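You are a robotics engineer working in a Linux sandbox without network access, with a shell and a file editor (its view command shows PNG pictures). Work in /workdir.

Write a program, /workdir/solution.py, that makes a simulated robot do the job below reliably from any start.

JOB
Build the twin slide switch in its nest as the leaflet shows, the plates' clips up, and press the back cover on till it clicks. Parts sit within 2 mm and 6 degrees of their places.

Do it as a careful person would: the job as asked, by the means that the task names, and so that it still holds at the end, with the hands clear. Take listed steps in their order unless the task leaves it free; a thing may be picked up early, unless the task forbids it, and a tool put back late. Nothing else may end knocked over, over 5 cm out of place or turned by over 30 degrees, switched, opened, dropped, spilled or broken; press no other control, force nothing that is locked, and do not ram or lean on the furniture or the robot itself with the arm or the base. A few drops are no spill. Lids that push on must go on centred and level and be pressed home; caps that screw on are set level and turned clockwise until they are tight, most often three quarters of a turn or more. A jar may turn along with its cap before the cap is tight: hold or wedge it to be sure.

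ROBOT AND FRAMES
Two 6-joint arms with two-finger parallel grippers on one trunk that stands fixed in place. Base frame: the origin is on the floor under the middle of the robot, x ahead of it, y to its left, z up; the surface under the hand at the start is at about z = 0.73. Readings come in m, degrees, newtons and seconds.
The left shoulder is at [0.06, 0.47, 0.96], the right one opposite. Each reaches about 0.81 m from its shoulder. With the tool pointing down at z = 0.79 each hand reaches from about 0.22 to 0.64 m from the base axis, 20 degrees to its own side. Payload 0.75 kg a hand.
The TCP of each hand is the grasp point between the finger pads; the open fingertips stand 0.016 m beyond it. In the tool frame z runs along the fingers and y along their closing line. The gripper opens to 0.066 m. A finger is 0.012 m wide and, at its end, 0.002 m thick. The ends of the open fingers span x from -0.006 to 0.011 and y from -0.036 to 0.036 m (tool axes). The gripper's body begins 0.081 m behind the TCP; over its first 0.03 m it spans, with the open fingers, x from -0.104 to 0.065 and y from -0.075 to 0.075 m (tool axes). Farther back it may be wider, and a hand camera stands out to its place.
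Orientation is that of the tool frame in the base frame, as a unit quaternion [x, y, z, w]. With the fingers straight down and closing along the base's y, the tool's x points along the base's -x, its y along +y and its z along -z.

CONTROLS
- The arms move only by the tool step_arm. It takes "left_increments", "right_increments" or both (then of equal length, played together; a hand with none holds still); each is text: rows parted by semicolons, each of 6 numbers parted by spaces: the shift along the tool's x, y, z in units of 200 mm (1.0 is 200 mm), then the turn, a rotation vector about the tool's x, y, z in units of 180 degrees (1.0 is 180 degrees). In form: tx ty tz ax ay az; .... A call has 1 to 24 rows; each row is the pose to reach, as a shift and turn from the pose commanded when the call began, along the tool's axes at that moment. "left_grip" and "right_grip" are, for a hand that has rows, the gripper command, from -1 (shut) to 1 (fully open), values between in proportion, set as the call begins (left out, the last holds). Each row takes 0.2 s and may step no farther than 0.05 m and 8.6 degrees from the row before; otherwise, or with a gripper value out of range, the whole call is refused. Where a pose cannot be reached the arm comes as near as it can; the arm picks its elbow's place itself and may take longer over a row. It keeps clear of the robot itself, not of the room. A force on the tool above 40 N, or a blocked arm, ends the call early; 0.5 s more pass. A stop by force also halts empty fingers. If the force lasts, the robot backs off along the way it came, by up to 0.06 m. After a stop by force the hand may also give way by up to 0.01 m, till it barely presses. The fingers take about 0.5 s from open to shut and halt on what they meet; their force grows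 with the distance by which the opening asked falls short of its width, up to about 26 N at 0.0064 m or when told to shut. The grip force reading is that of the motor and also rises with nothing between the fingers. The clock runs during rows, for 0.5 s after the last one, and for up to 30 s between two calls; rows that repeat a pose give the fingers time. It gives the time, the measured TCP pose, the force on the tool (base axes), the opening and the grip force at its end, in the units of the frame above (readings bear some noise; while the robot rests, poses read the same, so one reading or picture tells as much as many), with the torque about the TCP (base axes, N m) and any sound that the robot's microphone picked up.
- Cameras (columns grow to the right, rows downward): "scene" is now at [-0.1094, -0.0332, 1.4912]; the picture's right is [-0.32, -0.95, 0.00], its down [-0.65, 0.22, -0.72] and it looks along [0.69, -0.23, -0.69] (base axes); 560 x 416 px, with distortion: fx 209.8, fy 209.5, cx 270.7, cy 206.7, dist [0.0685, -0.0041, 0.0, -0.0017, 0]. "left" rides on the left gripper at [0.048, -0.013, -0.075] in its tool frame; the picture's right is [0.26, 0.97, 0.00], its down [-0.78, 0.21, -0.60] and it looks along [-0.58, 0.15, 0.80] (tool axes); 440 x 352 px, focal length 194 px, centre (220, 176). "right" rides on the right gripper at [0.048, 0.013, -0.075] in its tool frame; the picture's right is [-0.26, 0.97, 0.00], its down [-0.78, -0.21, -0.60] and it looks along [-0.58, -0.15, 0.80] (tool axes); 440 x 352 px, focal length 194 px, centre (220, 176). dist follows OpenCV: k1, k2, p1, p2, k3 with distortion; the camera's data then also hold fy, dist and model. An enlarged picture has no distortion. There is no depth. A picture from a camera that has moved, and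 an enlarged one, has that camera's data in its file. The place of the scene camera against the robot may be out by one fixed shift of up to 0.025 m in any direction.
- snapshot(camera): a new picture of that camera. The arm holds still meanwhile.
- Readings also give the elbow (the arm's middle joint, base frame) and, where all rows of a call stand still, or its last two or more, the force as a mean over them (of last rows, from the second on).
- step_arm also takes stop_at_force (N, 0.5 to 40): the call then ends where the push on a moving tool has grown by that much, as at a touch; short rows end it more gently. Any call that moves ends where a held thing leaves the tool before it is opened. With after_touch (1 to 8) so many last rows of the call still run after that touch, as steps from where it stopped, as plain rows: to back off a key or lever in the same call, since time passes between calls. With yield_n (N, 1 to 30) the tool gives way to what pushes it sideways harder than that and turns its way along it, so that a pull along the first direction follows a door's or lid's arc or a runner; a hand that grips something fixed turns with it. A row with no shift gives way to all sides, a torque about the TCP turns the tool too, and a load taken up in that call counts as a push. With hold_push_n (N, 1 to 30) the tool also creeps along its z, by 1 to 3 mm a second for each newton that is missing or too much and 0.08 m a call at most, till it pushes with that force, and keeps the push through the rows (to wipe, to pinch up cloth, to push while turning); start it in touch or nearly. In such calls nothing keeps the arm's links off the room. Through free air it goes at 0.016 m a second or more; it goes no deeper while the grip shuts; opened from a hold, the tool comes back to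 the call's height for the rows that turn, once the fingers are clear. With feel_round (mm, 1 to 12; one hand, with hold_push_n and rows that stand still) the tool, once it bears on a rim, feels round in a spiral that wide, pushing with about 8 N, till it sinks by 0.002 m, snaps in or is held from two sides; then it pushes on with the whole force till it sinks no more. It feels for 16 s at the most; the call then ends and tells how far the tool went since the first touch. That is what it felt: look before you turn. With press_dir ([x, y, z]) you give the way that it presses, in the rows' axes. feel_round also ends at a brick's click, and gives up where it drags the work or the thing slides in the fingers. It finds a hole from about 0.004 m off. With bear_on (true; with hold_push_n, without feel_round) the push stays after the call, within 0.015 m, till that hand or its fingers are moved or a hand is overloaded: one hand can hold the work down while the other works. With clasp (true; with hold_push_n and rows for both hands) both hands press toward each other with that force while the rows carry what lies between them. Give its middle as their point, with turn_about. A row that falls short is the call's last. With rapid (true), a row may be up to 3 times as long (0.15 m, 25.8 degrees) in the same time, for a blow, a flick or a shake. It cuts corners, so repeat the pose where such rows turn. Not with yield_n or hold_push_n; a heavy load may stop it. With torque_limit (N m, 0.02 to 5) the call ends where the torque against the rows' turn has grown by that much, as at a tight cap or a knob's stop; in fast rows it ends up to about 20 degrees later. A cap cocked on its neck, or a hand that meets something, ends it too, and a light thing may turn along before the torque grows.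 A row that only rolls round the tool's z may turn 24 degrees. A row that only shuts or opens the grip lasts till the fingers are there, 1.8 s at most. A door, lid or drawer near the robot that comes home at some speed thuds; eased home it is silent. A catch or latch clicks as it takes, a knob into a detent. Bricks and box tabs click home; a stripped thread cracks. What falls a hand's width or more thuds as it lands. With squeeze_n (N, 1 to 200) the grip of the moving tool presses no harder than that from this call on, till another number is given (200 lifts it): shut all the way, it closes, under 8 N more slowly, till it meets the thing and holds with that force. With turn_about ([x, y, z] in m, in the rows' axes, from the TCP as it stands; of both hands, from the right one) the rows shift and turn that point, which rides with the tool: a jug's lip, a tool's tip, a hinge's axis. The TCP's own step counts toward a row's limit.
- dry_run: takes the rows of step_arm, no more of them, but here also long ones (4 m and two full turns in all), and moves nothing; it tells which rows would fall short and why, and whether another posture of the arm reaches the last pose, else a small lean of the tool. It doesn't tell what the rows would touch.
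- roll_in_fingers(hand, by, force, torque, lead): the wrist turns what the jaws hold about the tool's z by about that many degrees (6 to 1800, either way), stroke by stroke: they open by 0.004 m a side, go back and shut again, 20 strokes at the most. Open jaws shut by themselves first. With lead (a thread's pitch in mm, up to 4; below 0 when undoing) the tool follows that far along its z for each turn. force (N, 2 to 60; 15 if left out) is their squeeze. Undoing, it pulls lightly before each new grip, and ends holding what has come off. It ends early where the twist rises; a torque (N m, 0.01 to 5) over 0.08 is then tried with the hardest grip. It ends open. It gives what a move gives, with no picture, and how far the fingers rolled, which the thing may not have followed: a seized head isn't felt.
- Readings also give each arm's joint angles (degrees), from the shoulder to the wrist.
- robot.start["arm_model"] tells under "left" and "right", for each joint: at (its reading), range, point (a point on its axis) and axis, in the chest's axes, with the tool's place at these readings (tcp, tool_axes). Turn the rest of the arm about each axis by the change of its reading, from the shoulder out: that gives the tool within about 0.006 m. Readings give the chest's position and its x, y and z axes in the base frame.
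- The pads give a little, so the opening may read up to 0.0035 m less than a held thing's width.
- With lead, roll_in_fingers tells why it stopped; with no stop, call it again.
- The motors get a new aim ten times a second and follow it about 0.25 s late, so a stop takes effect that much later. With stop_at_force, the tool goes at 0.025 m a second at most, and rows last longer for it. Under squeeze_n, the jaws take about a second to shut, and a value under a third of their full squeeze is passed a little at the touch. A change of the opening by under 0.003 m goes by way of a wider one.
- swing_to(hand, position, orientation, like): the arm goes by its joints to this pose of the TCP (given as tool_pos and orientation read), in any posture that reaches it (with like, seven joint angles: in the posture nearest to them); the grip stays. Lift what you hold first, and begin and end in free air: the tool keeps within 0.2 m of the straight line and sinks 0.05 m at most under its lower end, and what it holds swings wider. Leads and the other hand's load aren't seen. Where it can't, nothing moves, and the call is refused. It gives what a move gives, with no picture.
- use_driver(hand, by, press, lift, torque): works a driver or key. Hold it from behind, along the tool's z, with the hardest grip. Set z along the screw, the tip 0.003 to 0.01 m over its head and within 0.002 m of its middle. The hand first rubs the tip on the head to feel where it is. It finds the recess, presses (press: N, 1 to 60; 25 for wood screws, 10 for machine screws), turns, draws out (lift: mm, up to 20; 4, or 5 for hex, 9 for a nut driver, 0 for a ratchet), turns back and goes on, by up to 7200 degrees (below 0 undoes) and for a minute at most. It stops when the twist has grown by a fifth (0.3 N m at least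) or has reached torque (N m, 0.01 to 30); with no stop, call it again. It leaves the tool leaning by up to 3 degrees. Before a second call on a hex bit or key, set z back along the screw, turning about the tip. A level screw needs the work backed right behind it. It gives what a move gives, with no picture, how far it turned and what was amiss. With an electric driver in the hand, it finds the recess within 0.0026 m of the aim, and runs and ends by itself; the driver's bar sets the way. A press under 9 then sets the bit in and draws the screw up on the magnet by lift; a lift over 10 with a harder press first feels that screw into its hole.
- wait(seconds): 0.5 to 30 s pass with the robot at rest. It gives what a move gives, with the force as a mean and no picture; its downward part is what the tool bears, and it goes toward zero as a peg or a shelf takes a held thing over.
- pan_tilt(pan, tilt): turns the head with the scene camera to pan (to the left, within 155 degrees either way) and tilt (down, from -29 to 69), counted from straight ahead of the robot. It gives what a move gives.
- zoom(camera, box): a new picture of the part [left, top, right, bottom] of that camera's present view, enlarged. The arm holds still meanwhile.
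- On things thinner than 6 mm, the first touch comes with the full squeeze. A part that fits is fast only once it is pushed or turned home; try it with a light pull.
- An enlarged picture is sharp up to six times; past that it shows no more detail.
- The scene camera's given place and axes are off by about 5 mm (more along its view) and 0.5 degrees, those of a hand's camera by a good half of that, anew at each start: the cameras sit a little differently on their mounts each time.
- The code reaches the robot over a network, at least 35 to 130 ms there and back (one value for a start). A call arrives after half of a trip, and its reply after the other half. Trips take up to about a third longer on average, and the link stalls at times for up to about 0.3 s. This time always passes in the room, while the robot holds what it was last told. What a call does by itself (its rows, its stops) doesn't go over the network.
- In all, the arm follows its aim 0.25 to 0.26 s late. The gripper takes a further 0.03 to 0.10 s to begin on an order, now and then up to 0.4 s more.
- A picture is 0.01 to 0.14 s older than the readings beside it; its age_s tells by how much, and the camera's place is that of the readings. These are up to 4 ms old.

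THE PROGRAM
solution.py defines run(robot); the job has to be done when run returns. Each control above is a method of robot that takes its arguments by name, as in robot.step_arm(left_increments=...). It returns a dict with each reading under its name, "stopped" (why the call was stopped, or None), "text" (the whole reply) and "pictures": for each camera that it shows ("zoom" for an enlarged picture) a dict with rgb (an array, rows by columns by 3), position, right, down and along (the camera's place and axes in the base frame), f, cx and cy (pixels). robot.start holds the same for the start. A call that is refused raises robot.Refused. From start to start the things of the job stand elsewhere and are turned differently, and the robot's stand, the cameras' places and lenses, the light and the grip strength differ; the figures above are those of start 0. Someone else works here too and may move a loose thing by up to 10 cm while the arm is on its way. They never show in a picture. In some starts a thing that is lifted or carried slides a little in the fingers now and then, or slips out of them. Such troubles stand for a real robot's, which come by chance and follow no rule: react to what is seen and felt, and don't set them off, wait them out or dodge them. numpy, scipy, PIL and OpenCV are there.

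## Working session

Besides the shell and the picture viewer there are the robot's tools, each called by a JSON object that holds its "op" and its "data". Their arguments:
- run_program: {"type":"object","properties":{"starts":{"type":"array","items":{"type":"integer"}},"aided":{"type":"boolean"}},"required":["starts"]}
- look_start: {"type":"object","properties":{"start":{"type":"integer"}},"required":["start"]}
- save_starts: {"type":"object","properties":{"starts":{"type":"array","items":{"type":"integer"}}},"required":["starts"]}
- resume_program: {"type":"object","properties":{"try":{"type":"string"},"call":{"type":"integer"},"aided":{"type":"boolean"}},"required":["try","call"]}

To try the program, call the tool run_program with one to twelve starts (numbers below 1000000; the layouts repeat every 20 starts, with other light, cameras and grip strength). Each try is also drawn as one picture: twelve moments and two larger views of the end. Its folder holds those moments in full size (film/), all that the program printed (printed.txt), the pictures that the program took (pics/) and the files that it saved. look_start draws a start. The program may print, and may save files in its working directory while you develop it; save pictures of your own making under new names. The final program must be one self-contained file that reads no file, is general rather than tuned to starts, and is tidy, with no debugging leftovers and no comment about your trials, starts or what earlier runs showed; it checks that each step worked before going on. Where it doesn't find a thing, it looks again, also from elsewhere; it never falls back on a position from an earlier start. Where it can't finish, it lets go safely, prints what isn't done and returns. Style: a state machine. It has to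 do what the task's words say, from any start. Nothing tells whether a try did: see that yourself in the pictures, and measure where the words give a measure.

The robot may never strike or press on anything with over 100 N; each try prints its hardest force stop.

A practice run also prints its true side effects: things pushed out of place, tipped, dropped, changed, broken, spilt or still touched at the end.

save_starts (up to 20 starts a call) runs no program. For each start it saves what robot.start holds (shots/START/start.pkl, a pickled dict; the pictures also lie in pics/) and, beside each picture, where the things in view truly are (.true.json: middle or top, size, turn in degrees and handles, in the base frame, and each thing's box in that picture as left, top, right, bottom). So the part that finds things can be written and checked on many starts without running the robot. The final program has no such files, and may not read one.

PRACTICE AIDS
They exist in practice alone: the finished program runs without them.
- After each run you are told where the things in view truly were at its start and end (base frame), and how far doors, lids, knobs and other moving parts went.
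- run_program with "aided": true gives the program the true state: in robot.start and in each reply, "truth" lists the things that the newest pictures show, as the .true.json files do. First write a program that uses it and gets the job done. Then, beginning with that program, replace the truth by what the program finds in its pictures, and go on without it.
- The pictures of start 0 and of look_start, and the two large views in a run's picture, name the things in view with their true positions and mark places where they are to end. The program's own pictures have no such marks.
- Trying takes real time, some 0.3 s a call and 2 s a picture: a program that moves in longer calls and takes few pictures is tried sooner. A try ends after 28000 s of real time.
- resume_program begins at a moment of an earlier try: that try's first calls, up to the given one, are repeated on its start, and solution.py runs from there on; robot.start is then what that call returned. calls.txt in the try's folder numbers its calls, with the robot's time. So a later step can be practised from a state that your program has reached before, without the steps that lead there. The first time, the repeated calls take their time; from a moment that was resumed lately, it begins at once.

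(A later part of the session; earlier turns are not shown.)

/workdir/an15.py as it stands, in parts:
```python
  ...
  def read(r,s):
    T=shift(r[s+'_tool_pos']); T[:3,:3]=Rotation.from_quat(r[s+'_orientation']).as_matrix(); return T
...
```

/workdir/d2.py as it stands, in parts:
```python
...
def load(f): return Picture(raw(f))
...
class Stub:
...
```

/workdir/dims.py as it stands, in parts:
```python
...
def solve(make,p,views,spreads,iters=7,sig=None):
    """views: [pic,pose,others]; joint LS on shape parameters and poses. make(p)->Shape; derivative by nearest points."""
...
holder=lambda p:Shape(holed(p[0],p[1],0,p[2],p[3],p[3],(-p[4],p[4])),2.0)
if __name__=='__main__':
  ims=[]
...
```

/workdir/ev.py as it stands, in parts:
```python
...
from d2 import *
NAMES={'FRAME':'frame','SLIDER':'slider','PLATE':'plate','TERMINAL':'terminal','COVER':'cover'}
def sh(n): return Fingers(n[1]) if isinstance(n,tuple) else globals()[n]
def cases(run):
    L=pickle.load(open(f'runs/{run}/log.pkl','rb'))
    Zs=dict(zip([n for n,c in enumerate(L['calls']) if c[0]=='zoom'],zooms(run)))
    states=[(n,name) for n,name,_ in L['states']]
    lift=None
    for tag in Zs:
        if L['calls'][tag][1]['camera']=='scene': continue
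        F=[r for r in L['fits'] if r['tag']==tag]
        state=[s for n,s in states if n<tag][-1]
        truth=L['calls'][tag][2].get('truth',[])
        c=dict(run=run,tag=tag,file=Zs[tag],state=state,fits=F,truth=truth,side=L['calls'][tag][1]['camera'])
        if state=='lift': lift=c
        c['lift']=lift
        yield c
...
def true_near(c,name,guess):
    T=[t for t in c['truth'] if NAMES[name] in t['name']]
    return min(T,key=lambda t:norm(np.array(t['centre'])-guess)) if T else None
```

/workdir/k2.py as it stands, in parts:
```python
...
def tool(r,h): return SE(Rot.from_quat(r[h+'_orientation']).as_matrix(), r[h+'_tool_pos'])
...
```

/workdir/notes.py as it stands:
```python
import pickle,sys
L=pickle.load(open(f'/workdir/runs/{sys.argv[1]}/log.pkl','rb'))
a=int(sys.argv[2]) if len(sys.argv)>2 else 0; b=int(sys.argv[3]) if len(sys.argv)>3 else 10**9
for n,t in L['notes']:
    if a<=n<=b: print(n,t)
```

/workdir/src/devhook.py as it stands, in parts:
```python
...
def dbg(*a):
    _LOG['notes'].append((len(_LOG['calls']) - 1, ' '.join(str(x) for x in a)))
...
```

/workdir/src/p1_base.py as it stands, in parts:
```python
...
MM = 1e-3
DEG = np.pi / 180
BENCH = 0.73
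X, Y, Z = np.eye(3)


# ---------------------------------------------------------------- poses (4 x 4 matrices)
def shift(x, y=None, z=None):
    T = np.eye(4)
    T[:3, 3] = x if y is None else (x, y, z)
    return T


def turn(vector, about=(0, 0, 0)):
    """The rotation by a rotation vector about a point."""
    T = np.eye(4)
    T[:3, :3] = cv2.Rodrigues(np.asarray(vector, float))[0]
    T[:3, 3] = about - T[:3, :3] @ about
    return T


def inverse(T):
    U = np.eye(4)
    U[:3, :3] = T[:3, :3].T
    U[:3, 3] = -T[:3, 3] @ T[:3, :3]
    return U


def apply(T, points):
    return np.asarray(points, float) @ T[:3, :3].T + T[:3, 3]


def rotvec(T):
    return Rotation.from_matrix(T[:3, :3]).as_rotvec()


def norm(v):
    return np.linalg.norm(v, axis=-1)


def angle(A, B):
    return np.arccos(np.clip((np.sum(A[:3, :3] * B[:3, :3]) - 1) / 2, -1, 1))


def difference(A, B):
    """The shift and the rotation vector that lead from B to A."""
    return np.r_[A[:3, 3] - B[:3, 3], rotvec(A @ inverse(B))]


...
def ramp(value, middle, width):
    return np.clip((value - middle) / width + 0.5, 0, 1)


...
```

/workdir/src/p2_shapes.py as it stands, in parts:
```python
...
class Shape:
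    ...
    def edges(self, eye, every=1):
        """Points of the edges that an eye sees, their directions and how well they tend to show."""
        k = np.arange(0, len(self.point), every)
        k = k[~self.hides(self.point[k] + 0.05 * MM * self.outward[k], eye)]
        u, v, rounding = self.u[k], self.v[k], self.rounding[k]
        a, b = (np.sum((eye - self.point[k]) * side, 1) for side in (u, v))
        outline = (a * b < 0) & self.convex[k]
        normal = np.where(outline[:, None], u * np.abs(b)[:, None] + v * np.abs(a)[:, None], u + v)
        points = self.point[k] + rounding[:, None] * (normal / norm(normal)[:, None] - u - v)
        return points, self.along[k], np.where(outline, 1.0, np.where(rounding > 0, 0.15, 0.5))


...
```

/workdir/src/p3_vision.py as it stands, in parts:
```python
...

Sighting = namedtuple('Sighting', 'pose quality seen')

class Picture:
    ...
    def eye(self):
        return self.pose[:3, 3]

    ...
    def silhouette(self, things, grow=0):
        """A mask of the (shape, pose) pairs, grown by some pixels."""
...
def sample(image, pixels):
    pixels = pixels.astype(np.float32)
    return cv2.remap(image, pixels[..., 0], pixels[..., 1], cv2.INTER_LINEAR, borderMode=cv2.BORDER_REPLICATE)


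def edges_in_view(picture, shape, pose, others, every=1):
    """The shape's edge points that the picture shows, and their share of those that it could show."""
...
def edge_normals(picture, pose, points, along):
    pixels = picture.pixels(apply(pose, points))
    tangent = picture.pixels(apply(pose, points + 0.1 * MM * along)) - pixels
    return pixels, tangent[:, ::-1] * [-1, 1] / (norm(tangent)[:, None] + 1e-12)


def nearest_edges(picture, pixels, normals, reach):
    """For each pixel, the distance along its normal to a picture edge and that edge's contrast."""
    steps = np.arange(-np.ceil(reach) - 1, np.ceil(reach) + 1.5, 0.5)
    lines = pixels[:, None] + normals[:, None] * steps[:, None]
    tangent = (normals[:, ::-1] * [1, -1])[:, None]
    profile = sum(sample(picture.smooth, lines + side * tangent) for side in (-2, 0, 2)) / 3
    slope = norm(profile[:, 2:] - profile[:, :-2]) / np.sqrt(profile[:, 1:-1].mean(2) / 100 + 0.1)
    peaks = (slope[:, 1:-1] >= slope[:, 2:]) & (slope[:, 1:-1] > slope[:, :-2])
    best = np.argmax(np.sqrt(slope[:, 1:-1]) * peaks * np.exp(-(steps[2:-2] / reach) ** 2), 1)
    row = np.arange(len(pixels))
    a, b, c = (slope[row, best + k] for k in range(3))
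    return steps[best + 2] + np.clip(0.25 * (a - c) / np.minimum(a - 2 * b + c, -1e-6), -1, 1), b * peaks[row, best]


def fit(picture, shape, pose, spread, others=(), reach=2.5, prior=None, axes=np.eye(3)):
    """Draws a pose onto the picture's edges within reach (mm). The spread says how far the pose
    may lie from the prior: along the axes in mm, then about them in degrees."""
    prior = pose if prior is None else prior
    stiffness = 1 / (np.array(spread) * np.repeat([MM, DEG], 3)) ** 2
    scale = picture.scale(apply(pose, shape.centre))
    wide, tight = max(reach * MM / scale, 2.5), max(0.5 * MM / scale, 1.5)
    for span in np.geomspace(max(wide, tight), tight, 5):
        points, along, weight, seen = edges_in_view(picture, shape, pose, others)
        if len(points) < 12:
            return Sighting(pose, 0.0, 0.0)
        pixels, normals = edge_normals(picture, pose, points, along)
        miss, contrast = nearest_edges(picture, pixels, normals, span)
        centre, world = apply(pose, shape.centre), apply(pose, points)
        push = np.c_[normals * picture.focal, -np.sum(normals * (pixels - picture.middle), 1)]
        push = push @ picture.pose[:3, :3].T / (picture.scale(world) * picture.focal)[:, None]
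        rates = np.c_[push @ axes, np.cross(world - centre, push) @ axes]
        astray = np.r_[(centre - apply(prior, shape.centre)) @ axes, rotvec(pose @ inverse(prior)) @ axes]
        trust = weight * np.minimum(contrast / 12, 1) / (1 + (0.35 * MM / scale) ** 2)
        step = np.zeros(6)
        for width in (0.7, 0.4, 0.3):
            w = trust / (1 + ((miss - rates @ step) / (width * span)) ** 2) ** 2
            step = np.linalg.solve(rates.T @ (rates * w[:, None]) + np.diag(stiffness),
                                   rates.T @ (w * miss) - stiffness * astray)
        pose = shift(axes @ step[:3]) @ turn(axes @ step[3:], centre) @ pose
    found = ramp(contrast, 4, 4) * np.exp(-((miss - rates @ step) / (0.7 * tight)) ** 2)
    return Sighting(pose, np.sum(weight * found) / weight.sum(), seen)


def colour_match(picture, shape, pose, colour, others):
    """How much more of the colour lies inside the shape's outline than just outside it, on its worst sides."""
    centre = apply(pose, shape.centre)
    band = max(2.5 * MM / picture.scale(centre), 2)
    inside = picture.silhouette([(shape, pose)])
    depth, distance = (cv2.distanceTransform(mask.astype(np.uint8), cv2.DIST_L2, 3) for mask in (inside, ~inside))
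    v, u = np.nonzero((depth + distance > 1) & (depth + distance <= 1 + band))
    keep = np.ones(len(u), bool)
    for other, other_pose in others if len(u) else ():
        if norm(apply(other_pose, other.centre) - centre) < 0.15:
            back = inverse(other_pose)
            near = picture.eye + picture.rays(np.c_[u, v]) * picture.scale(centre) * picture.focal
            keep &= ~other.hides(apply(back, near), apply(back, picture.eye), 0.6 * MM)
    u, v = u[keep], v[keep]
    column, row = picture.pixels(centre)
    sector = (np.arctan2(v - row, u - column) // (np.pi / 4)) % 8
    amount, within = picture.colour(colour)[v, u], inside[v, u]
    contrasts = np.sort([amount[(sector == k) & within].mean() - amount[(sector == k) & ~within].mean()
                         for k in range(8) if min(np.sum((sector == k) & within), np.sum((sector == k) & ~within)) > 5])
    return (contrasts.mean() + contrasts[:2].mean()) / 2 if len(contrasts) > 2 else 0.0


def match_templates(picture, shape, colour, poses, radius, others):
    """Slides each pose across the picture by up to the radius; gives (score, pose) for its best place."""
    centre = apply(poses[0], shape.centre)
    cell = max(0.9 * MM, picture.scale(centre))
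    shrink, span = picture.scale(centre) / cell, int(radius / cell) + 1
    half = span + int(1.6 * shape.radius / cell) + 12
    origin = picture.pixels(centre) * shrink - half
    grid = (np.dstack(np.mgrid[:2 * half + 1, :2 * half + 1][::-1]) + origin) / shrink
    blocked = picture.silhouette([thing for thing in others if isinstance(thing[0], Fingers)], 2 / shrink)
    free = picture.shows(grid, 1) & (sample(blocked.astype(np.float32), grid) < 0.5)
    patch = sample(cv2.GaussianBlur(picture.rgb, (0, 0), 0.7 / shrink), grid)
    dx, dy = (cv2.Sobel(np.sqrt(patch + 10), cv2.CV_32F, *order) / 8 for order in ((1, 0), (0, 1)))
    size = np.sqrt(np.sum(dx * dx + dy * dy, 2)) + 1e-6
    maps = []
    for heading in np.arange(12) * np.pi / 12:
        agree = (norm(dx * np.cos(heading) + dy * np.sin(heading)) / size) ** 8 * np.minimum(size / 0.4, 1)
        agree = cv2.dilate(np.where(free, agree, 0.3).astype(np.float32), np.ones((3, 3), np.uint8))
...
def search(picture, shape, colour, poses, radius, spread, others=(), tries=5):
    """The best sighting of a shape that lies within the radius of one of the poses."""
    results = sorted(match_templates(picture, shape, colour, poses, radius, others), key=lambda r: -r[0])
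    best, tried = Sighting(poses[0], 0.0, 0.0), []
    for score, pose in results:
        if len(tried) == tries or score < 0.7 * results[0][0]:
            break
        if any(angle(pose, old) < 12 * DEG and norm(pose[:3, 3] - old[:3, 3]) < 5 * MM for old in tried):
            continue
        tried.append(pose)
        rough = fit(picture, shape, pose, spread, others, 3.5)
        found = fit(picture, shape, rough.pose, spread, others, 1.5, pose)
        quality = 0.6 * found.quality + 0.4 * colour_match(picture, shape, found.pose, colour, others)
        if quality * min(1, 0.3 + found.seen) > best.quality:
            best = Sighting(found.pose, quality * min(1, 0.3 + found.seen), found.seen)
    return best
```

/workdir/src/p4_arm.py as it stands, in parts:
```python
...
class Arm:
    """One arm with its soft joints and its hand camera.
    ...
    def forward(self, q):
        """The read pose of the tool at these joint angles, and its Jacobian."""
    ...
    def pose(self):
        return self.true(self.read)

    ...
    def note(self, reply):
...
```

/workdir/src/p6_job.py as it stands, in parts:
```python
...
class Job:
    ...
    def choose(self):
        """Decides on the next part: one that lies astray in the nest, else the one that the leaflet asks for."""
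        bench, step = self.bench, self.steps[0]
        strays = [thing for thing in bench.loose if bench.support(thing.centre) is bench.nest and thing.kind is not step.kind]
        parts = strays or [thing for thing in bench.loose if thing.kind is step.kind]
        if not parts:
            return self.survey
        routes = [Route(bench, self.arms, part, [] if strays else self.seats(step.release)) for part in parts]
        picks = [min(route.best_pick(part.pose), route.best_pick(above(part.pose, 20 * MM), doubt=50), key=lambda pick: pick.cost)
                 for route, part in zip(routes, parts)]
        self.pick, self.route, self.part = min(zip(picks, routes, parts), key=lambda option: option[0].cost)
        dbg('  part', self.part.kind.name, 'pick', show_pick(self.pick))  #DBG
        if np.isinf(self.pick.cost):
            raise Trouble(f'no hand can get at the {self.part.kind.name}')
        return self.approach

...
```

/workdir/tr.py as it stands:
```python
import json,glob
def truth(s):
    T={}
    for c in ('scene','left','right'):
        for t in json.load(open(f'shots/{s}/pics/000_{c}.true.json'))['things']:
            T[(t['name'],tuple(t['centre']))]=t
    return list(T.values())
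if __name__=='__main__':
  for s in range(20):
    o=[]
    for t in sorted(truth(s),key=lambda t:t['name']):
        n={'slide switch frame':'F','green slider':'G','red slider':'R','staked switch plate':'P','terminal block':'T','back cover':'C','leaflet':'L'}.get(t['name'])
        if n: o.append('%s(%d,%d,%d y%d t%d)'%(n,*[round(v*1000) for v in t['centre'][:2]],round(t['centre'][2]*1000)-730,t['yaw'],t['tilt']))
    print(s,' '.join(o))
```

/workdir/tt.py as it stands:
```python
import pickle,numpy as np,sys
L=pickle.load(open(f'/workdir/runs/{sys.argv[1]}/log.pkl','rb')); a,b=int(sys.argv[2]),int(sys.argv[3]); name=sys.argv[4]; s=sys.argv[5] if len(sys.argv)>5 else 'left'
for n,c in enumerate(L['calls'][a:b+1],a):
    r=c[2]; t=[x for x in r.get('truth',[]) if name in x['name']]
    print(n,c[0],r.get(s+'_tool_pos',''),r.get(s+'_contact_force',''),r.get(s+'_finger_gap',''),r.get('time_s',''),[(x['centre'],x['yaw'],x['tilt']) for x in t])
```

```bash
cd /workdir; export OMP_NUM_THREADS=1 OPENBLAS_NUM_THREADS=1; W=560 python3 big.py 023_start3 128 139 167 250 253 259 328 352 358; python3 notes.py 023_start3 244 259 | cut -c1-150; python3 tt.py 023_start3 243 259 "green" right | cut -c1-150
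```

```text
244 CHOOSE t=430
244   part green slider pick cost 0.8 right lean 10 (on part 10) width 17 open 29 q [ 64.  47.  76. -11.  52.  74.]
244 APPROACH t=430
250   located q 0.79 seen 1.00 [342.   -8.5 732.2] yaw -2 tilt 6
250   anchor right moved [-1.33 -0.02  9.93 -0.1   6.27 -0.  ] offset [19.35  9.55 10.64] [-1.31  6.16  3.85]
250   pick cost 1.1 right lean 10 (on part 10) width 17 open 29 q [ 65.  46.  81. -20.  48.  84.]
250 GRIP t=450
253   low look q 0.49701714294651644
253   anchor right moved [-7.13 -0.85 -1.59 -0.79 -2.23 -0.87] offset [10.21  9.52  8.77] [-2.13  3.97  2.91]
255   lower_to miss [ 0.12 -1.08 -0.28 -0.27  0.15 -0.24] q [ 63.  46.  80. -16.  48.  79.] travel [ 0.25  3.43 -2.2  -0.74  0.69  0.6 ]
256   gap 15.699999999999998 of 16.8
256 LIFT t=457
259   in hand q 0.63 moved [-4.93 -2.02  5.07  2.29 -9.51  0.16] y -0.86 gap 15.7
259 CARRY t=461
243 step_arm [0.2106, -0.559, 1.0012] [1.0, -1.0, -0.3] 0.0215 426.9 [([0.327, -0.011, 0.742], 179.0, 0)]
244 step_arm [0.2106, -0.559, 1.0012] [1.4, -0.5, 0.3] 0.0215 429.6 [([0.327, -0.011, 0.742], 179.0, 0)]
245 step_arm [0.2106, -0.559, 1.0012] [0.7, -0.4, 0.9] 0.0215 435.6 [([0.327, -0.011, 0.742], 179.0, 0)]
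246 step_arm [0.2106, -0.559, 1.0012] [0.5, -0.4, -0.6] 0.0215 438.9 [([0.327, -0.011, 0.742], 179.0, 0)]
247 step_arm [0.4273, -0.2966, 0.9379] [-11.6, -6.4, -1.6] 0.0658 444.4 [([0.327, -0.011, 0.742], 179.0, 0)]
248 step_arm [0.3218, -0.0101, 0.8156] [2.7, 4.7, -0.2] 0.0658 448.4 [([0.327, -0.011, 0.742], 179.0, 0)]
249 wait [0.3217, -0.0101, 0.8157] [2.1, 3.2, -0.6] 0.0658 449.5 [([0.327, -0.011, 0.742], 179.0, 0)]
250 zoom     [([0.327, -0.011, 0.742], 179.0, 0)]
251 step_arm [0.3226, -0.0201, 0.7716] [-0.3, 1.6, -1.3] 0.0287 452.8 [([0.327, -0.011, 0.742], 179.0, 0)]
252 wait [0.3227, -0.0199, 0.7718] [1.4, 2.1, -3.0] 0.0287 453.8 [([0.327, -0.011, 0.742], 179.0, 0)]
253 zoom     [([0.327, -0.011, 0.742], 179.0, 0)]
254 swing_to [0.3328, -0.0194, 0.7751] [7.7, 16.1, -6.5] 0.0287 454.8 [([0.327, -0.011, 0.742], 179.0, 0)]
255 swing_to [0.3332, -0.0191, 0.7536] [-6.9, -14.0, 5.2] 0.0287 455.7 [([0.327, -0.011, 0.742], 179.0, 0)]
256 step_arm [0.3336, -0.0183, 0.7527] [-7.7, -15.2, 5.0] 0.0157 456.7 [([0.327, -0.013, 0.743], 179.0, 0)]
257 step_arm [0.3337, -0.0176, 0.8086] [1.3, 2.3, -1.8] 0.0157 459.6 [([0.327, -0.013, 0.799], 179.0, 0)]
258 wait [0.3338, -0.0176, 0.8087] [0.9, 1.9, -0.8] 0.0157 460.6 [([0.327, -0.013, 0.799], 179.0, 0)]
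259 zoom     [([0.327, -0.013, 0.799], 179.0, 0)]
```

View /tmp/m.png

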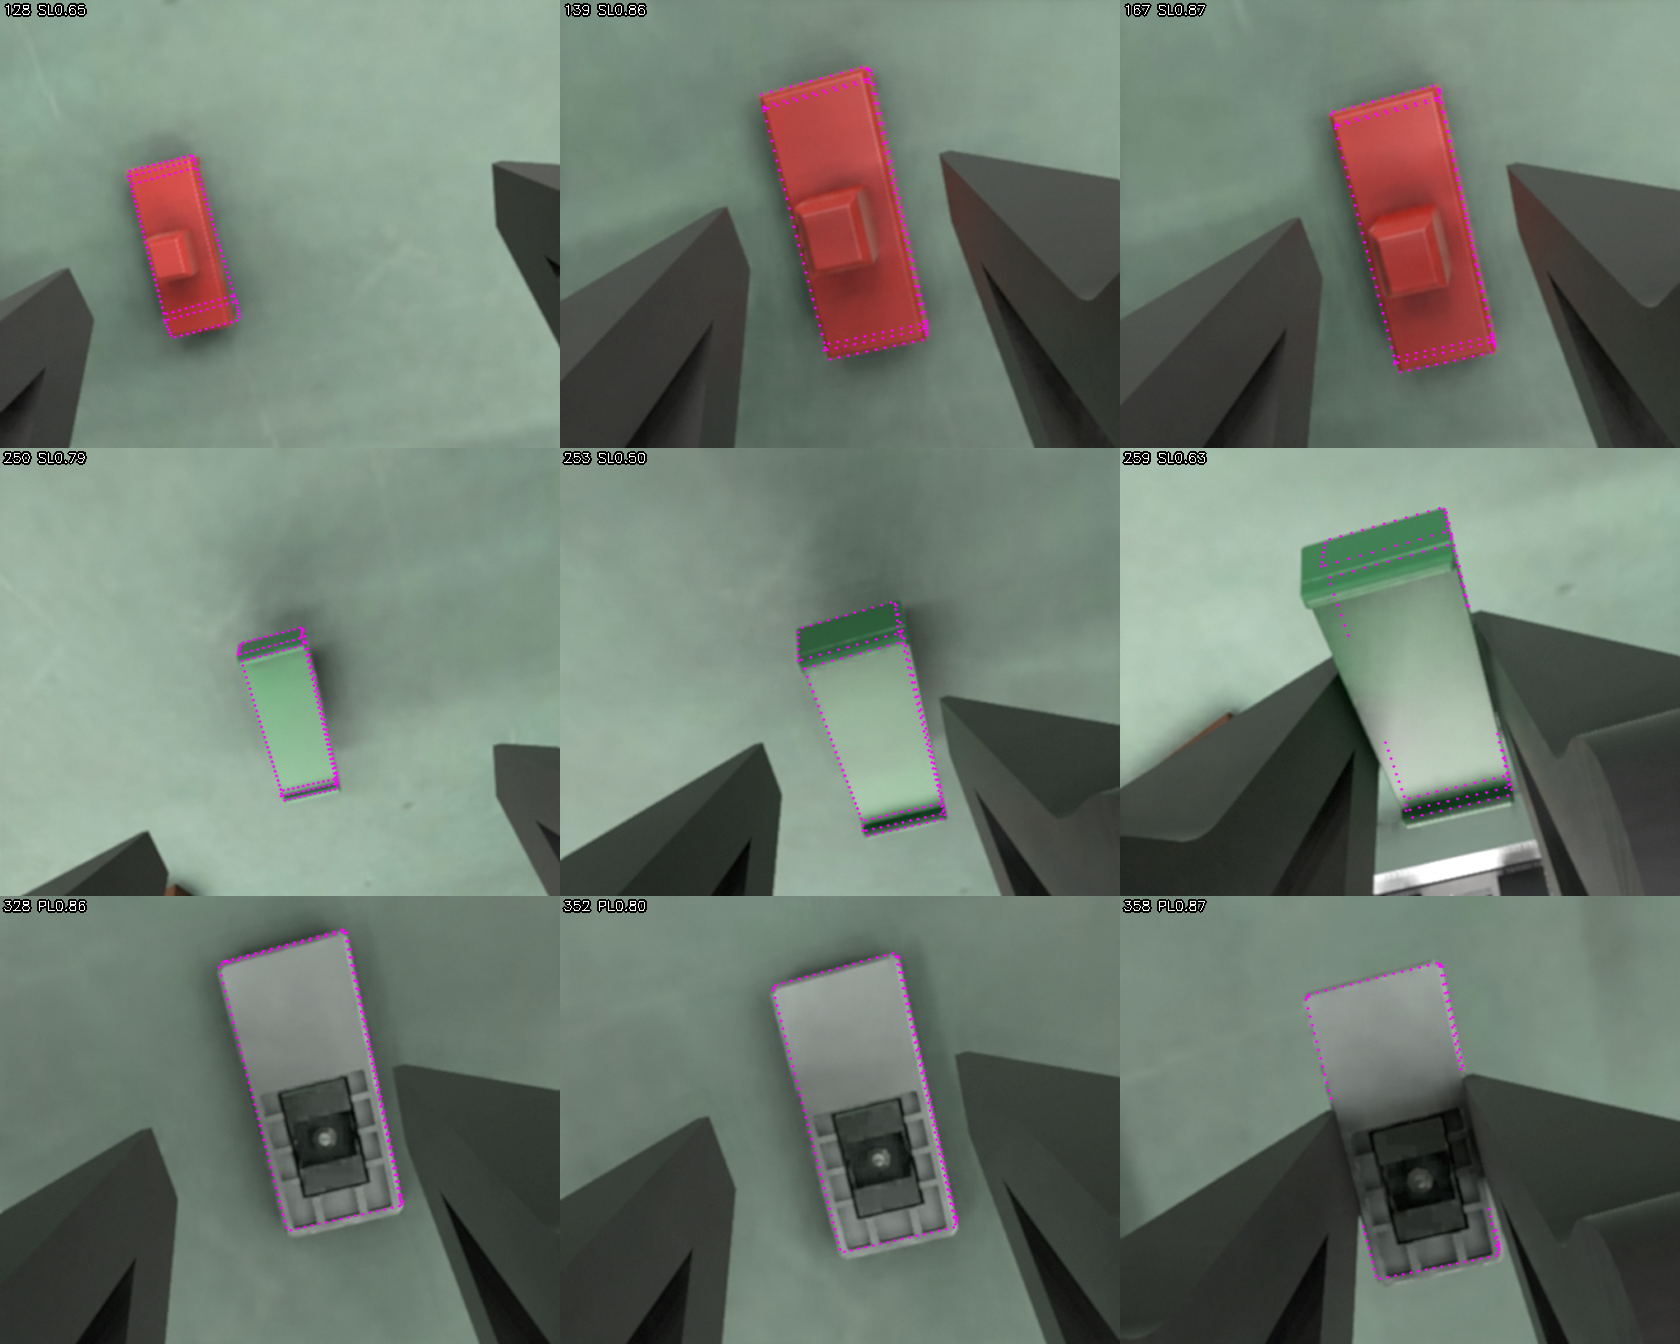

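```bash
cd /workdir; export OMP_NUM_THREADS=1 OPENBLAS_NUM_THREADS=1; cat > an19.py <<'P'
from ev import *
from scipy.optimize import least_squares
def collect(run):
    S=Stub(run); arms={s:Arm(S,s) for s in ('left','right')}; out={'left':[],'right':[]}
    L=S.L
    fr=[t['centre'] for c in L['calls'][150:400] for t in c[2].get('truth',[]) if 'frame' in t['name']]
    ny=np.round(np.mean(fr,0)[1]/0.005)*0.005
    for c in cases(run):
        a=arms[c['side']]; a.note(L['calls'][c['tag']-1][2])
        for r in c['fits']:
            if r['kind']!='search' or r['q']<0.5: continue
            name=r['shape']; tool=r['others'][0][1]; rel=inverse(tool)@r['pose']; Sh=sh(name)
            guess=a.read@rel
            if name=='NEST':
                if any(x['shape']=='COVER' for x in c['fits']): continue
                T=shift(0.49,ny,0.73)@turn(-np.pi/2*Z)
            elif name in NAMES:
                t=true_near(c,name,apply(guess,Sh.centre))
                if t is None or t['tilt']!=0 or norm(t['centre']-apply(guess,Sh.centre))>0.03: continue
                T=shift(t['centre'])@turn(t['yaw']*DEG*Z)@shift(-Sh.centre)
            else: continue
            T=min((T@turn(k*np.pi/2*Z) for k in range(4)),key=lambda U:angle(U,guess))
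            out[a.side].append((c['tag'],name,a.q.copy(),rel,T,Sh.centre,c['state']))
    return arms,out
def model(a,q,p):
    dq=p[:6].copy()
    dq[1]+=p[6]*np.sin(q[1]+a.bend)+p[7]*np.sin(q[1]+q[2]); dq[2]+=p[8]*np.sin(q[1]+q[2])
    return shift(p[9:12])@a.forward(q+dq)[0]@shift(p[12:15])
if __name__=='__main__':
  for run in sys.argv[1:]:
    arms,out=collect(run)
    for side,D in out.items():
        a=arms[side]
        if len(D)<5: continue
        sig={'NEST':[.7,.7,.7,.5,.5,.5],'FRAME':[1,1,1,1,1,1],'COVER':[1,1,1,1,1,1]}
        def res(p,raw=False):
            R=np.array([difference(model(a,q,p)@rel@shift(c),T@shift(c))/np.repeat([MM,DEG],3) for _,n,q,rel,T,c,_ in D])
            if raw: return R
            W=np.array([sig.get(d[1],[1,1,3,3,3,1]) for d in D])
            return np.r_[(R/W).ravel(),p[:6]/(2*DEG),p[6:9]/(0.5*DEG),p[9:12]/(0.3*MM),p[12:15]/(1*MM)]
        p=least_squares(res,np.zeros(15),loss='soft_l1',x_scale=np.r_[[DEG]*9,[MM]*6]).x
        print(run,side,'dq',p[:6]/DEG,'sag',p[6:9]/DEG,'base',p[9:12]/MM,'tool',p[12:]/MM)
        R=res(p,True); R0=res(0*p,True)
        for n in sorted(set(d[1] for d in D)):
            k=[d[1]==n for d in D]; print('   ',n[:5],sum(k),'raw rms',np.sqrt((R0[k]**2).mean(0)).round(1),'mean',R[k].mean(0).round(1),'sd',R[k].std(0).round(1))
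P
python3 an19.py 023_start10 023_start14 023_start3
```

```text
023_start10 left dq [ 0.74 -0.08 -0.44 -2.    1.15 -1.17] sag [-0.11  0.09 -0.05] base [ 0.01  0.01 -0.  ] tool [ 0.11 -0.04  0.17]
    COVER 2 raw rms [1.9 2.5 1.9 1.  1.4 3.1] mean [ 0.  -0.  -0.7  0.5  0.2 -0.1] sd [0.2 0.1 0.1 0.1 0.  0. ]
    FRAME 2 raw rms [3.  3.9 0.8 0.7 0.9 2.9] mean [ 0.4 -0.1  0.3 -1.2  0.4  0.8] sd [0.2 0.  0.3 0.5 0.3 0. ]
    NEST 15 raw rms [1.6 1.9 3.7 1.4 2.3 2.3] mean [-0.1 -0.1  0.   0.2 -0.3  0. ] sd [0.4 0.2 0.4 0.2 0.3 0.1]
    PLATE 4 raw rms [2.3 1.4 8.6 2.7 4.5 2.3] mean [ 0.5  0.4 -3.6  2.3 -2.   0.1] sd [0.4 0.6 1.3 0.5 2.  0.1]
    SLIDE 4 raw rms [0.6 1.7 3.1 2.4 1.9 2.9] mean [-0.2  0.3  0.5  1.1  0.1 -0.1] sd [0.3 0.4 0.9 0.5 1.1 0.5]
023_start10 right dq [-0.35 -0.28  0.35  1.64 -0.65  1.37] sag [-0.   -0.02  0.03] base [-0.24 -0.1  -0.03] tool [ 0.4  -0.75  0.04]
    COVER 2 raw rms [0.2 1.5 0.3 1.4 0.3 2.8] mean [-0.1  1.   0.7  0.3  0.3  0.4] sd [0.1 0.2 0.1 0.1 0.  0. ]
    NEST 12 raw rms [0.7 2.9 3.6 1.6 1.2 2.4] mean [ 0.1  0.  -0.  -0.2  0.2  0.1] sd [0.3 0.3 0.2 0.1 0.3 0.1]
    PLATE 4 raw rms [2.  3.2 3.7 0.9 3.5 2.4] mean [ 0.2 -0.1 -0.9  1.8  2.2  0. ] sd [1.  0.3 2.2 0.9 3.1 0.3]
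    TERMI 4 raw rms [1.5 2.9 1.5 0.7 2.6 2.3] mean [ 0.2 -0.2 -0.6  1.1 -0.4 -0.1] sd [0.4 0.3 0.7 0.8 2.8 0. ]
023_start14 left dq [ 0.08  0.41 -0.54 -0.57 -1.1   0.08] sag [-0.17 -0.16  0.36] base [-4.26  0.25 -0.01] tool [ 0.32  0.28 -1.43]
    COVER 4 raw rms [3.6 4.8 1.5 1.4 0.4 0.8] mean [ 0.7  0.2  0.6  0.2  0.2 -0.1] sd [0.2 0.3 0.1 0.1 0.1 0.4]
    FRAME 2 raw rms [1.2 3.3 1.  1.1 1.2 0.2] mean [-0.4  0.4  0.8  0.2  0.3  0.5] sd [0.1 0.2 0.  0.3 0.3 0. ]
    NEST 26 raw rms [1.2 4.2 2.6 1.3 0.6 0.5] mean [ 0.1 -0.1 -0.   0.2 -0.  -0. ] sd [0.2 0.2 0.2 0.3 0.2 0.1]
    PLATE 6 raw rms [4.3 5.7 1.7 1.7 2.1 0.2] mean [-0.1 -0.1 -0.6 -1.5  2.1  0.1] sd [0.5 0.3 0.3 1.7 0.7 0.1]
    SLIDE 4 raw rms [1.3 3.9 1.5 1.5 3.5 0.6] mean [ 0.2 -0.4  0.   0.5  2.   0. ] sd [0.3 0.7 1.4 0.4 2.5 0.3]
    TERMI 8 raw rms [4.5 5.8 2.3 1.6 1.  0.6] mean [-0.1  0.3 -0.8 -2.6  0.1  0.5] sd [0.2 0.2 0.6 0.9 0.9 0.2]
023_start14 right dq [ 1.08  0.57 -0.41 -3.23  0.22 -1.01] sag [-0.09  0.05 -0.21] base [0.09 0.22 0.02] tool [ 0.88  0.03 -0.49]
    COVER 6 raw rms [2.4 1.7 2.5 1.6 2.  4. ] mean [-0.3 -0.1  0.1 -0.1 -0.2 -0.1] sd [0.5 0.2 0.2 0.2 0.2 0.4]
    NEST 3 raw rms [1.3 1.1 4.5 2.8 1.6 3.2] mean [-0.2 -0.2  0.   0.5 -0.9 -0.1] sd [0.1 0.1 0.1 0.1 0.1 0. ]
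    PLATE 5 raw rms [3.3 2.5 2.9 1.6 4.4 3.2] mean [ 0.2  0.1 -2.  -2.4  0.2  0.5] sd [0.3 0.3 0.9 1.8 3.9 1.5]
    TERMI 2 raw rms [3.3 3.2 3.1 4.8 1.5 3.4] mean [ 0.8 -0.6 -0.8  1.9  0.3  0.1] sd [0.1 0.1 0.2 0.4 0.3 0.1]
023_start3 left dq [ 0.52 -0.73  1.42 -1.79 -1.04  1.7 ] sag [-0.   -0.06  0.05] base [-0.06  0.12  0.01] tool [ 1.66 -1.07 -0.97]
    FRAME 2 raw rms [1.1 0.8 0.7 1.4 0.3 0.9] mean [-2.8 -1.3  1.  -0.4  0.1  0.3] sd [0.2 0.1 0.  0.3 0.3 0.1]
    SLIDE 8 raw rms [5.1 0.8 4.3 3.3 6.9 0.9] mean [ 0.5  0.1 -3.   1.3 -5.1 -0. ] sd [0.7 0.4 2.2 2.1 3.3 0.8]
023_start3 right dq [ 0.62 -0.83 -0.12 -1.42 -0.96 -3.1 ] sag [0.25 0.31 0.48] base [-1.65 -0.19 -0.03] tool [ 0.82 -0.1  -0.52]
    FRAME 2 raw rms [0.8 3.  2.7 5.1 2.2 4.5] mean [-0.1  0.4  0.2 -4.8 -0.4 -0.3] sd [0.1 0.2 0.6 1.1 1.  0.3]
    NEST 25 raw rms [0.9 2.9 1.6 0.6 2.5 3.7] mean [ 0.   0.1  0.1 -0.1  0.3  0. ] sd [0.2 0.2 0.4 0.4 0.9 0.1]
    PLATE 12 raw rms [1.6 4.3 4.2 4.9 7.4 4.3] mean [ 0.1 -0.1 -0.4  2.7  3.2  0.2] sd [0.3 0.7 1.3 3.7 5.9 0.4]
    SLIDE 1 raw rms [ 4.1  5.5 10.1  1.3  6.1  4.5] mean [ 4.  -1.6 -6.9  1.4 -7.6 -0. ] sd [0. 0. 0. 0. 0. 0.]
```

```bash
cd /workdir; export OMP_NUM_THREADS=1 OPENBLAS_NUM_THREADS=1; cp -r src src_v1
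python3 - <<'P'
import re
s=open('src/p3_vision.py').read()
s=s.replace('''def nearest_edges(picture, pixels, normals, reach):
    """For each pixel, the distance along its normal to a picture edge and that edge's contrast."""''','''def nearest_edges(picture, pixels, normals, reach, colour, outline):
    """For each pixel, the distance along its normal to a picture edge and that edge's contrast.
    The normals point outward, and on the outline an edge where the thing's colour ends is preferred."""''')
s=s.replace('''    best = np.argmax(np.sqrt(slope[:, 1:-1]) * peaks * np.exp(-(steps[2:-2] / reach) ** 2), 1)''','''    inner, outer = (sample(picture.colour(colour), lines[:, 2:-2] + side * normals[:, None]) for side in (-2, 2))
    liking = np.exp(np.array(CW) * outline[:, None] * (inner - outer) - (steps[2:-2] / reach) ** 2)
    best = np.argmax(np.sqrt(slope[:, 1:-1]) * peaks * liking, 1)''')
s=s.replace('def fit(picture, shape, pose, spread,','def fit(picture, shape, colour, pose, spread,')
s=s.replace('nearest_edges(picture, pixels, normals, span)','nearest_edges(picture, pixels, normals, span, colour, weight == 1)')
s=s.replace('fit(picture, shape, pose, spread, others, 3.5)','fit(picture, shape, colour, pose, spread, others, 3.5)').replace('fit(picture, shape, rough.pose','fit(picture, shape, colour, rough.pose')
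s=s.replace("Sighting = namedtuple","CW = 1.5\nSighting = namedtuple")
open('src/p3_vision.py','w').write(s)
s=open('src/p2_shapes.py').read()
s=s.replace('''        return points, self.along[k], np.where''','''        along = self.along[k] * np.sign(np.sum(np.cross(self.along[k], eye - points) * self.outward[k], 1) + 1e-12)[:, None]
        return points, along, np.where''').replace('''their directions and how well they tend to show."""''','''their directions (the outside lies to the same hand of all)
        and how well they tend to show."""''')
open('src/p2_shapes.py','w').write(s)
P
cat > an20.py <<'P'
# bench of fits with the batch joint model as the camera's truth
from an19 import *
COL={'FRAME':'dark','PLATE':'pale','TERMINAL':'brown','COVER':'pale','NEST':'pale'}
def batch(a,D):
    sig={'NEST':[.7,.7,.7,.5,.5,.5],'FRAME':[1,1,1,1,1,1],'COVER':[1,1,1,1,1,1]}
    def res(p):
        R=np.array([difference(model(a,q,p)@rel@shift(c),T@shift(c))/np.repeat([MM,DEG],3) for _,n,q,rel,T,c,_ in D])
        W=np.array([sig.get(d[1],[1,1,6,6,6,1]) for d in D])
        return np.r_[(R/W).ravel(),p[:6]/(2*DEG),p[6:9]/(0.15*DEG),p[9:12]/(0.3*MM),p[12:15]/(1*MM)]
    return least_squares(res,np.zeros(15),loss='soft_l1',x_scale=np.r_[[DEG]*9,[MM]*6]).x
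def build(runs):
    C=[]
    for run in runs:
        arms,out=collect(run); P={s:batch(arms[s],D) for s,D in out.items() if sum(d[1]=='NEST' for d in D)>2}
        L=pickle.load(open(f'runs/{run}/log.pkl','rb'))
        for c in cases(run):
            if c['side'] not in P or c['state']=='prepare': continue
            a=arms[c['side']]; a.note(L['calls'][c['tag']-1][2]); tool=model(a,a.q,P[c['side']])
            last={}
            for r in c['fits']:
                if r['shape'] in NAMES and not(r['shape']=='FRAME' and len(r['others'])>1 and c['state'] in('align','inspect') and any(x['shape'] in('SLIDER','PLATE','TERMINAL','COVER') for x in c['fits'])): last[r['shape']]=r
            for name,r in last.items():
                M=tool@inverse(r['others'][0][1]); S=sh(name); pose=M@r['pose']
                t=true_near(c,name,apply(pose,S.centre))
                if t is None or norm(t['centre']-apply(pose,S.centre))>0.012 or t['tilt']>30: continue
                colour=COL.get(name) or t['name'].split()[0]
                T=shift(t['centre'])@turn(t['yaw']*DEG*Z)@shift(-S.centre)
                T=min((T@turn(k*np.pi/2*Z) for k in range(4)),key=lambda U:angle(U,pose))
                C.append(dict(run=run,tag=c['tag'],file=c['file'],state=c['state'],name=name,colour=colour,cam=M@r['cam'],tool=tool,old=pose,true=T,tilt=t['tilt'],others=[(n,M@U) for n,U in r['others']]))
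    return C
if __name__=='__main__':
    pickle.dump(build(sys.argv[1:]),open('/tmp/cases.pkl','wb'))
P
python3 an20.py 023_start10 023_start14 023_start3
cat > an21.py <<'P'
from ev import *
import d2
C=pickle.load(open('/tmp/cases.pkl','rb'))
for c in C: c['pic']=load(c['file']); c['pic'].pose=c['cam']
def trial(names=None,spread=(4,4,6,6,6,6)):
    rng=np.random.default_rng(0); R={}
    for c in C:
        if names and c['name'] not in names: continue
        S=sh(c['name']); others=[(sh(n),T) for n,T in c['others']]
        start=shift(rng.normal(0,.6*MM,3))@c['true']
        r=fit(c['pic'],S,c['colour'],start,spread,others,2.5); r=fit(c['pic'],S,c['colour'],r.pose,spread,others,1.2,start)
        c['new']=r
        e=difference(r.pose@shift(S.centre),c['true']@shift(S.centre))/np.repeat([MM,DEG],3)
        R.setdefault((c['name'],{'approach':'rest','grip':'rest'}.get(c['state'],c['state'])),[]).append(np.r_[e[2],norm(e[:2]),abs(norm(e[3:5])-c['tilt']),r.quality])
    for k,v in sorted(R.items()):
        v=np.array(v); print('%-8s %-8s n%3d  z %5.1f sd %4.1f  lat %.1f  tilt %.1f  q %.2f'%(*k,len(v),np.median(v[:,0]),v[:,0].std(),np.sqrt((v[:,1]**2).mean()),np.sqrt((v[:,2]**2).mean()),v[:,3].mean()))
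if __name__=='__main__':
    c=C[0]; S=sh(c['name']); p,a,w,_=edges_in_view(c['pic'],S,c['true'],[]); px,n=edge_normals(c['pic'],c['true'],p,a)
    print('outward?',np.mean(np.sum((px-px.mean(0))*n,1)[w==1]>0))
    for cw in map(float,sys.argv[1:]):
        d2.CW=cw; print('CW',cw); trial()
P
python3 an21.py 0 1.5
```

```text
outward? 0.6546052631578947
CW 0.0
COVER    align    n 10  z   0.2 sd  0.7  lat 0.9  tilt 5.3  q 0.59
COVER    inspect  n  1  z  -0.0 sd  0.0  lat 0.1  tilt 0.2  q 0.93
COVER    lift     n  7  z  -0.1 sd  0.3  lat 0.9  tilt 0.4  q 0.86
COVER    rest     n 14  z   0.1 sd  0.5  lat 0.7  tilt 0.8  q 0.85
FRAME    align    n  8  z  -0.7 sd  0.8  lat 0.7  tilt 0.6  q 0.68
FRAME    inspect  n  3  z   0.3 sd  0.4  lat 0.6  tilt 2.1  q 0.64
FRAME    lift     n  3  z  -0.4 sd  0.7  lat 0.6  tilt 0.5  q 0.70
FRAME    rest     n  6  z   0.4 sd  0.4  lat 0.5  tilt 0.9  q 0.74
PLATE    align    n 18  z   0.7 sd  1.0  lat 0.5  tilt 2.6  q 0.84
PLATE    inspect  n  4  z   0.3 sd  2.7  lat 0.5  tilt 1.7  q 0.89
PLATE    lift     n 12  z  -3.7 sd  2.6  lat 1.6  tilt 4.6  q 0.85
PLATE    rest     n 31  z  -1.5 sd  1.3  lat 0.7  tilt 4.7  q 0.88
SLIDER   align    n 12  z   0.8 sd  1.8  lat 1.4  tilt 7.0  q 0.75
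SLIDER   inspect  n  5  z  -0.4 sd  1.1  lat 0.5  tilt 2.1  q 0.88
SLIDER   lift     n  4  z   0.2 sd  0.8  lat 1.0  tilt 1.8  q 0.88
SLIDER   rest     n 10  z  -0.8 sd  1.5  lat 0.9  tilt 3.3  q 0.81
TERMINAL align    n 22  z   1.1 sd  1.3  lat 0.6  tilt 1.5  q 0.75
TERMINAL inspect  n  4  z   1.9 sd  1.1  lat 0.6  tilt 3.2  q 0.74
TERMINAL lift     n  5  z   0.6 sd  1.0  lat 0.8  tilt 1.9  q 0.88
TERMINAL rest     n 14  z  -0.6 sd  0.7  lat 0.6  tilt 3.7  q 0.82
CW 1.5
COVER    align    n 10  z   0.2 sd  0.7  lat 1.0  tilt 5.9  q 0.62
COVER    inspect  n  1  z  -0.0 sd  0.0  lat 0.1  tilt 0.2  q 0.93
COVER    lift     n  7  z  -0.1 sd  0.3  lat 0.9  tilt 0.4  q 0.86
COVER    rest     n 14  z   0.3 sd  0.5  lat 0.7  tilt 0.4  q 0.87
FRAME    align    n  8  z  -0.7 sd  0.3  lat 0.7  tilt 0.4  q 0.70
FRAME    inspect  n  3  z   0.5 sd  0.2  lat 0.5  tilt 2.4  q 0.63
FRAME    lift     n  3  z  -0.4 sd  0.7  lat 0.6  tilt 0.5  q 0.70
FRAME    rest     n  6  z   0.4 sd  0.4  lat 0.5  tilt 0.9  q 0.74
PLATE    align    n 18  z   1.1 sd  1.6  lat 0.9  tilt 2.7  q 0.82
PLATE    inspect  n  4  z   0.2 sd  0.4  lat 0.4  tilt 0.9  q 0.89
PLATE    lift     n 12  z  -1.1 sd  0.6  lat 0.7  tilt 1.9  q 0.86
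PLATE    rest     n 31  z  -1.0 sd  1.0  lat 0.7  tilt 5.2  q 0.88
SLIDER   align    n 12  z   1.0 sd  1.8  lat 1.5  tilt 6.3  q 0.77
SLIDER   inspect  n  5  z  -0.5 sd  0.7  lat 0.4  tilt 1.8  q 0.89
SLIDER   lift     n  4  z   1.0 sd  0.6  lat 1.0  tilt 3.3  q 0.83
SLIDER   rest     n 10  z   1.1 sd  1.4  lat 1.0  tilt 2.8  q 0.87
TERMINAL align    n 22  z   1.0 sd  0.7  lat 0.5  tilt 1.8  q 0.77
TERMINAL inspect  n  4  z   1.9 sd  1.0  lat 0.6  tilt 1.9  q 0.72
TERMINAL lift     n  5  z   0.6 sd  1.0  lat 0.7  tilt 1.4  q 0.86
TERMINAL rest     n 14  z  -0.2 sd  0.5  lat 0.6  tilt 3.6  q 0.82
```

```bash
cd /workdir; export OMP_NUM_THREADS=1 OPENBLAS_NUM_THREADS=1; python3 - <<'P'
s=open('src/p3_vision.py').read()
s=s.replace("CW = 1.5\nSighting = namedtuple('Sighting', 'pose quality seen')","""# A pose, how well the picture bears it out, the share of its edges in view, and the pose's covariance.
Sighting = namedtuple('Sighting', 'pose quality seen doubt', defaults=(0.0, 0.0, np.eye(6)))""")
s=s.replace("np.array(CW) * outline","1.5 * outline")
a=s.index('def fit('); b=s.index('def colour_match')
s=s[:a]+'''def fit(picture, shape, colour, pose, spread, others=(), reach=2.5, prior=None, axes=np.eye(3)):
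    """Draws a pose onto the picture's edges within reach (mm). The spread says how far the pose
    may lie from the prior: along the axes in mm, then about them in degrees."""
    prior = pose if prior is None else prior
    stiffness = 1 / (np.array(spread) * UNITS) ** 2
    scale = picture.scale(apply(pose, shape.centre))
    wide, tight = max(reach * MM / scale, 2.5), max(0.5 * MM / scale, 1.5)
    for span in np.maximum(np.geomspace(wide, 0.7 * tight, 8), tight):
        points, along, weight, seen = edges_in_view(picture, shape, pose, others)
        if len(points) < 12:
            return Sighting(pose)
        pixels, normals = edge_normals(picture, pose, points, along)
        miss, contrast = nearest_edges(picture, pixels, normals, span, colour, weight == 1)
        centre, world = apply(pose, shape.centre), apply(pose, points)
        push = np.c_[normals * picture.focal, -np.sum(normals * (pixels - picture.middle), 1)]
        push = push @ picture.pose[:3, :3].T / (picture.scale(world) * picture.focal)[:, None]
        rates = np.c_[push @ axes, np.cross(world - centre, push) @ axes]
        astray = np.r_[(centre - apply(prior, shape.centre)) @ axes, rotvec(pose @ inverse(prior)) @ axes]
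        trust = 0.25 * weight * np.minimum(contrast / 12, 1) / (1 + (0.35 * MM / scale) ** 2)
        step = np.zeros(6)
        for width in (0.7, 0.4, 0.3):
            w = trust / (1 + ((miss - rates @ step) / (width * span)) ** 2) ** 2
            evidence = rates.T @ (rates * w[:, None])
            step = np.linalg.solve(evidence + np.diag(stiffness), rates.T @ (w * miss) - stiffness * astray)
        pose = shift(axes @ step[:3]) @ turn(axes @ step[3:], centre) @ pose
    found = ramp(contrast, 4, 4) * np.exp(-((miss - rates @ step) / (0.7 * tight)) ** 2)
    return Sighting(pose, np.sum(weight * found) / weight.sum(), seen, np.linalg.inv(evidence + np.eye(6)))


def measure(picture, shape, colour, pose, spread, others, axes=np.eye(3)):
    """Fits a thing close to the pose that it should have, or farther off if that matches clearly better."""
    centre = apply(pose, shape.centre)
    near = fit(picture, shape, colour, pose, spread, others, 2.0, axes=axes)
    starts = [near.pose] + [turn(12 * DEG * axis, centre) @ pose for axis in np.r_[axes.T[:2], -axes.T[:2]]]
    far = max((fit(picture, shape, colour, start, (4, 4, 4, 10, 10, 10), others, 3.5, pose) for start in starts),
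              key=lambda sighting: sighting.quality)
    dbg('    near %.2f far %.2f' % (near.quality, far.quality), np.r_[(apply(far.pose, shape.centre) - apply(near.pose, shape.centre)) @ axes, rotvec(far.pose @ inverse(near.pose)) @ axes] / UNITS)  #DBG
    return far if far.quality > near.quality + 0.12 else near


'''+s[b:]
s=s.replace('''    blocked = picture.silhouette([thing for thing in others if isinstance(thing[0], Fingers)], 2 / shrink)''','''    blocked = picture.silhouette([(other, pose) for other, pose in others
                                  if isinstance(other, Fingers) or apply(pose, other.centre)[2] > centre[2] + 25 * MM], 2 / shrink)''')
s=s.replace('''    best, tried = Sighting(poses[0], 0.0, 0.0), []''','''    best, tried = Sighting(poses[0]), []''')
a=s.index('        rough = fit(')
s=s[:a]+'''        found = fit(picture, shape, colour, pose, spread, others, 3.5)
        quality = 0.6 * found.quality + 0.4 * colour_match(picture, shape, found.pose, colour, others)
        best = max(best, found._replace(quality=quality * min(1, 0.3 + found.seen)), key=lambda sighting: sighting.quality)
    return best
'''
open('src/p3_vision.py','w').write(s)
s=open('src/p1_base.py').read()
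s=s.replace("X, Y, Z = np.eye(3)\n","X, Y, Z = np.eye(3)\nUNITS = np.repeat([MM, DEG], 3)\n")
open('src/p1_base.py','w').write(s)
P
cat > an22.py <<'P'
from an21 import *
notes=[]
d2.dbg=lambda *a: notes.append(a)
rng=np.random.default_rng(0); R={}
for c in C:
    if c['state'] not in ('approach','grip','inspect') or c['tilt']>0: continue
    S=sh(c['name']); others=[(sh(n),T) for n,T in c['others']]
    start=shift(rng.normal(0,.6*MM,3))@turn(rng.normal(0,.5*DEG,3),apply(c['true'],S.centre))@c['true']
    t=time.time(); r=measure(c['pic'],S,c['colour'],start,(2,2,.8,.6,.6,3),others); t=time.time()-t
    w=notes[-1][0].split(); e=difference(r.pose@shift(S.centre),c['true']@shift(S.centre))/UNITS
    R.setdefault((c['name'],c['state']=='inspect'),[]).append(np.r_[e[2],norm(e[:2]),norm(e[3:5]),float(w[1]),float(w[3])-float(w[1]),t])
for k,v in sorted(R.items()):
    v=np.array(v); print('%-8s %d n%3d z %5.1f sd %4.1f lat %.1f tilt %.1f  q %.2f min %.2f gain'%(*k,len(v),np.median(v[:,0]),v[:,0].std(),np.sqrt((v[:,1]**2).mean()),np.sqrt((v[:,2]**2).mean()),v[:,3].mean(),v[:,3].min()),np.sort(v[:,4])[::-1][:8],'t %.2f'%v[:,5].mean())
P
python3 an22.py
```

```text
COVER    0 n 14 z   0.2 sd  0.3 lat 0.8 tilt 0.6  q 0.83 min 0.73 gain [0.14 0.09 0.08 0.06 0.04 0.04 0.03 0.03] t 0.43
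COVER    1 n  1 z  -0.3 sd  0.0 lat 0.1 tilt 0.7  q 0.88 min 0.88 gain [0.05] t 0.38
FRAME    0 n  6 z   0.3 sd  0.3 lat 0.5 tilt 0.5  q 0.73 min 0.66 gain [ 0.02  0.02  0.01  0.    0.   -0.01] t 0.82
FRAME    1 n  3 z  -0.3 sd  0.1 lat 0.6 tilt 1.7  q 0.60 min 0.49 gain [0.12 0.03 0.02] t 0.66
PLATE    0 n 31 z  -0.5 sd  0.7 lat 0.6 tilt 4.4  q 0.79 min 0.58 gain [0.26 0.25 0.25 0.24 0.2  0.18 0.18 0.17] t 0.34
PLATE    1 n  4 z  -0.1 sd  0.2 lat 0.3 tilt 0.5  q 0.89 min 0.84 gain [0.02 0.01 0.   0.  ] t 0.26
SLIDER   0 n 10 z  -0.1 sd  0.5 lat 0.7 tilt 1.3  q 0.81 min 0.63 gain [0.15 0.11 0.08 0.06 0.05 0.04 0.04 0.03] t 0.32
SLIDER   1 n  5 z  -0.3 sd  0.2 lat 0.5 tilt 1.8  q 0.78 min 0.60 gain [0.32 0.15 0.05 0.05 0.01] t 0.28
TERMINAL 0 n 14 z   0.0 sd  0.5 lat 0.5 tilt 1.7  q 0.78 min 0.69 gain [0.16 0.12 0.07 0.07 0.06 0.06 0.05 0.03] t 0.32
TERMINAL 1 n  4 z   0.1 sd  1.4 lat 0.7 tilt 0.7  q 0.63 min 0.54 gain [0.15 0.11 0.02 0.01] t 0.31
```

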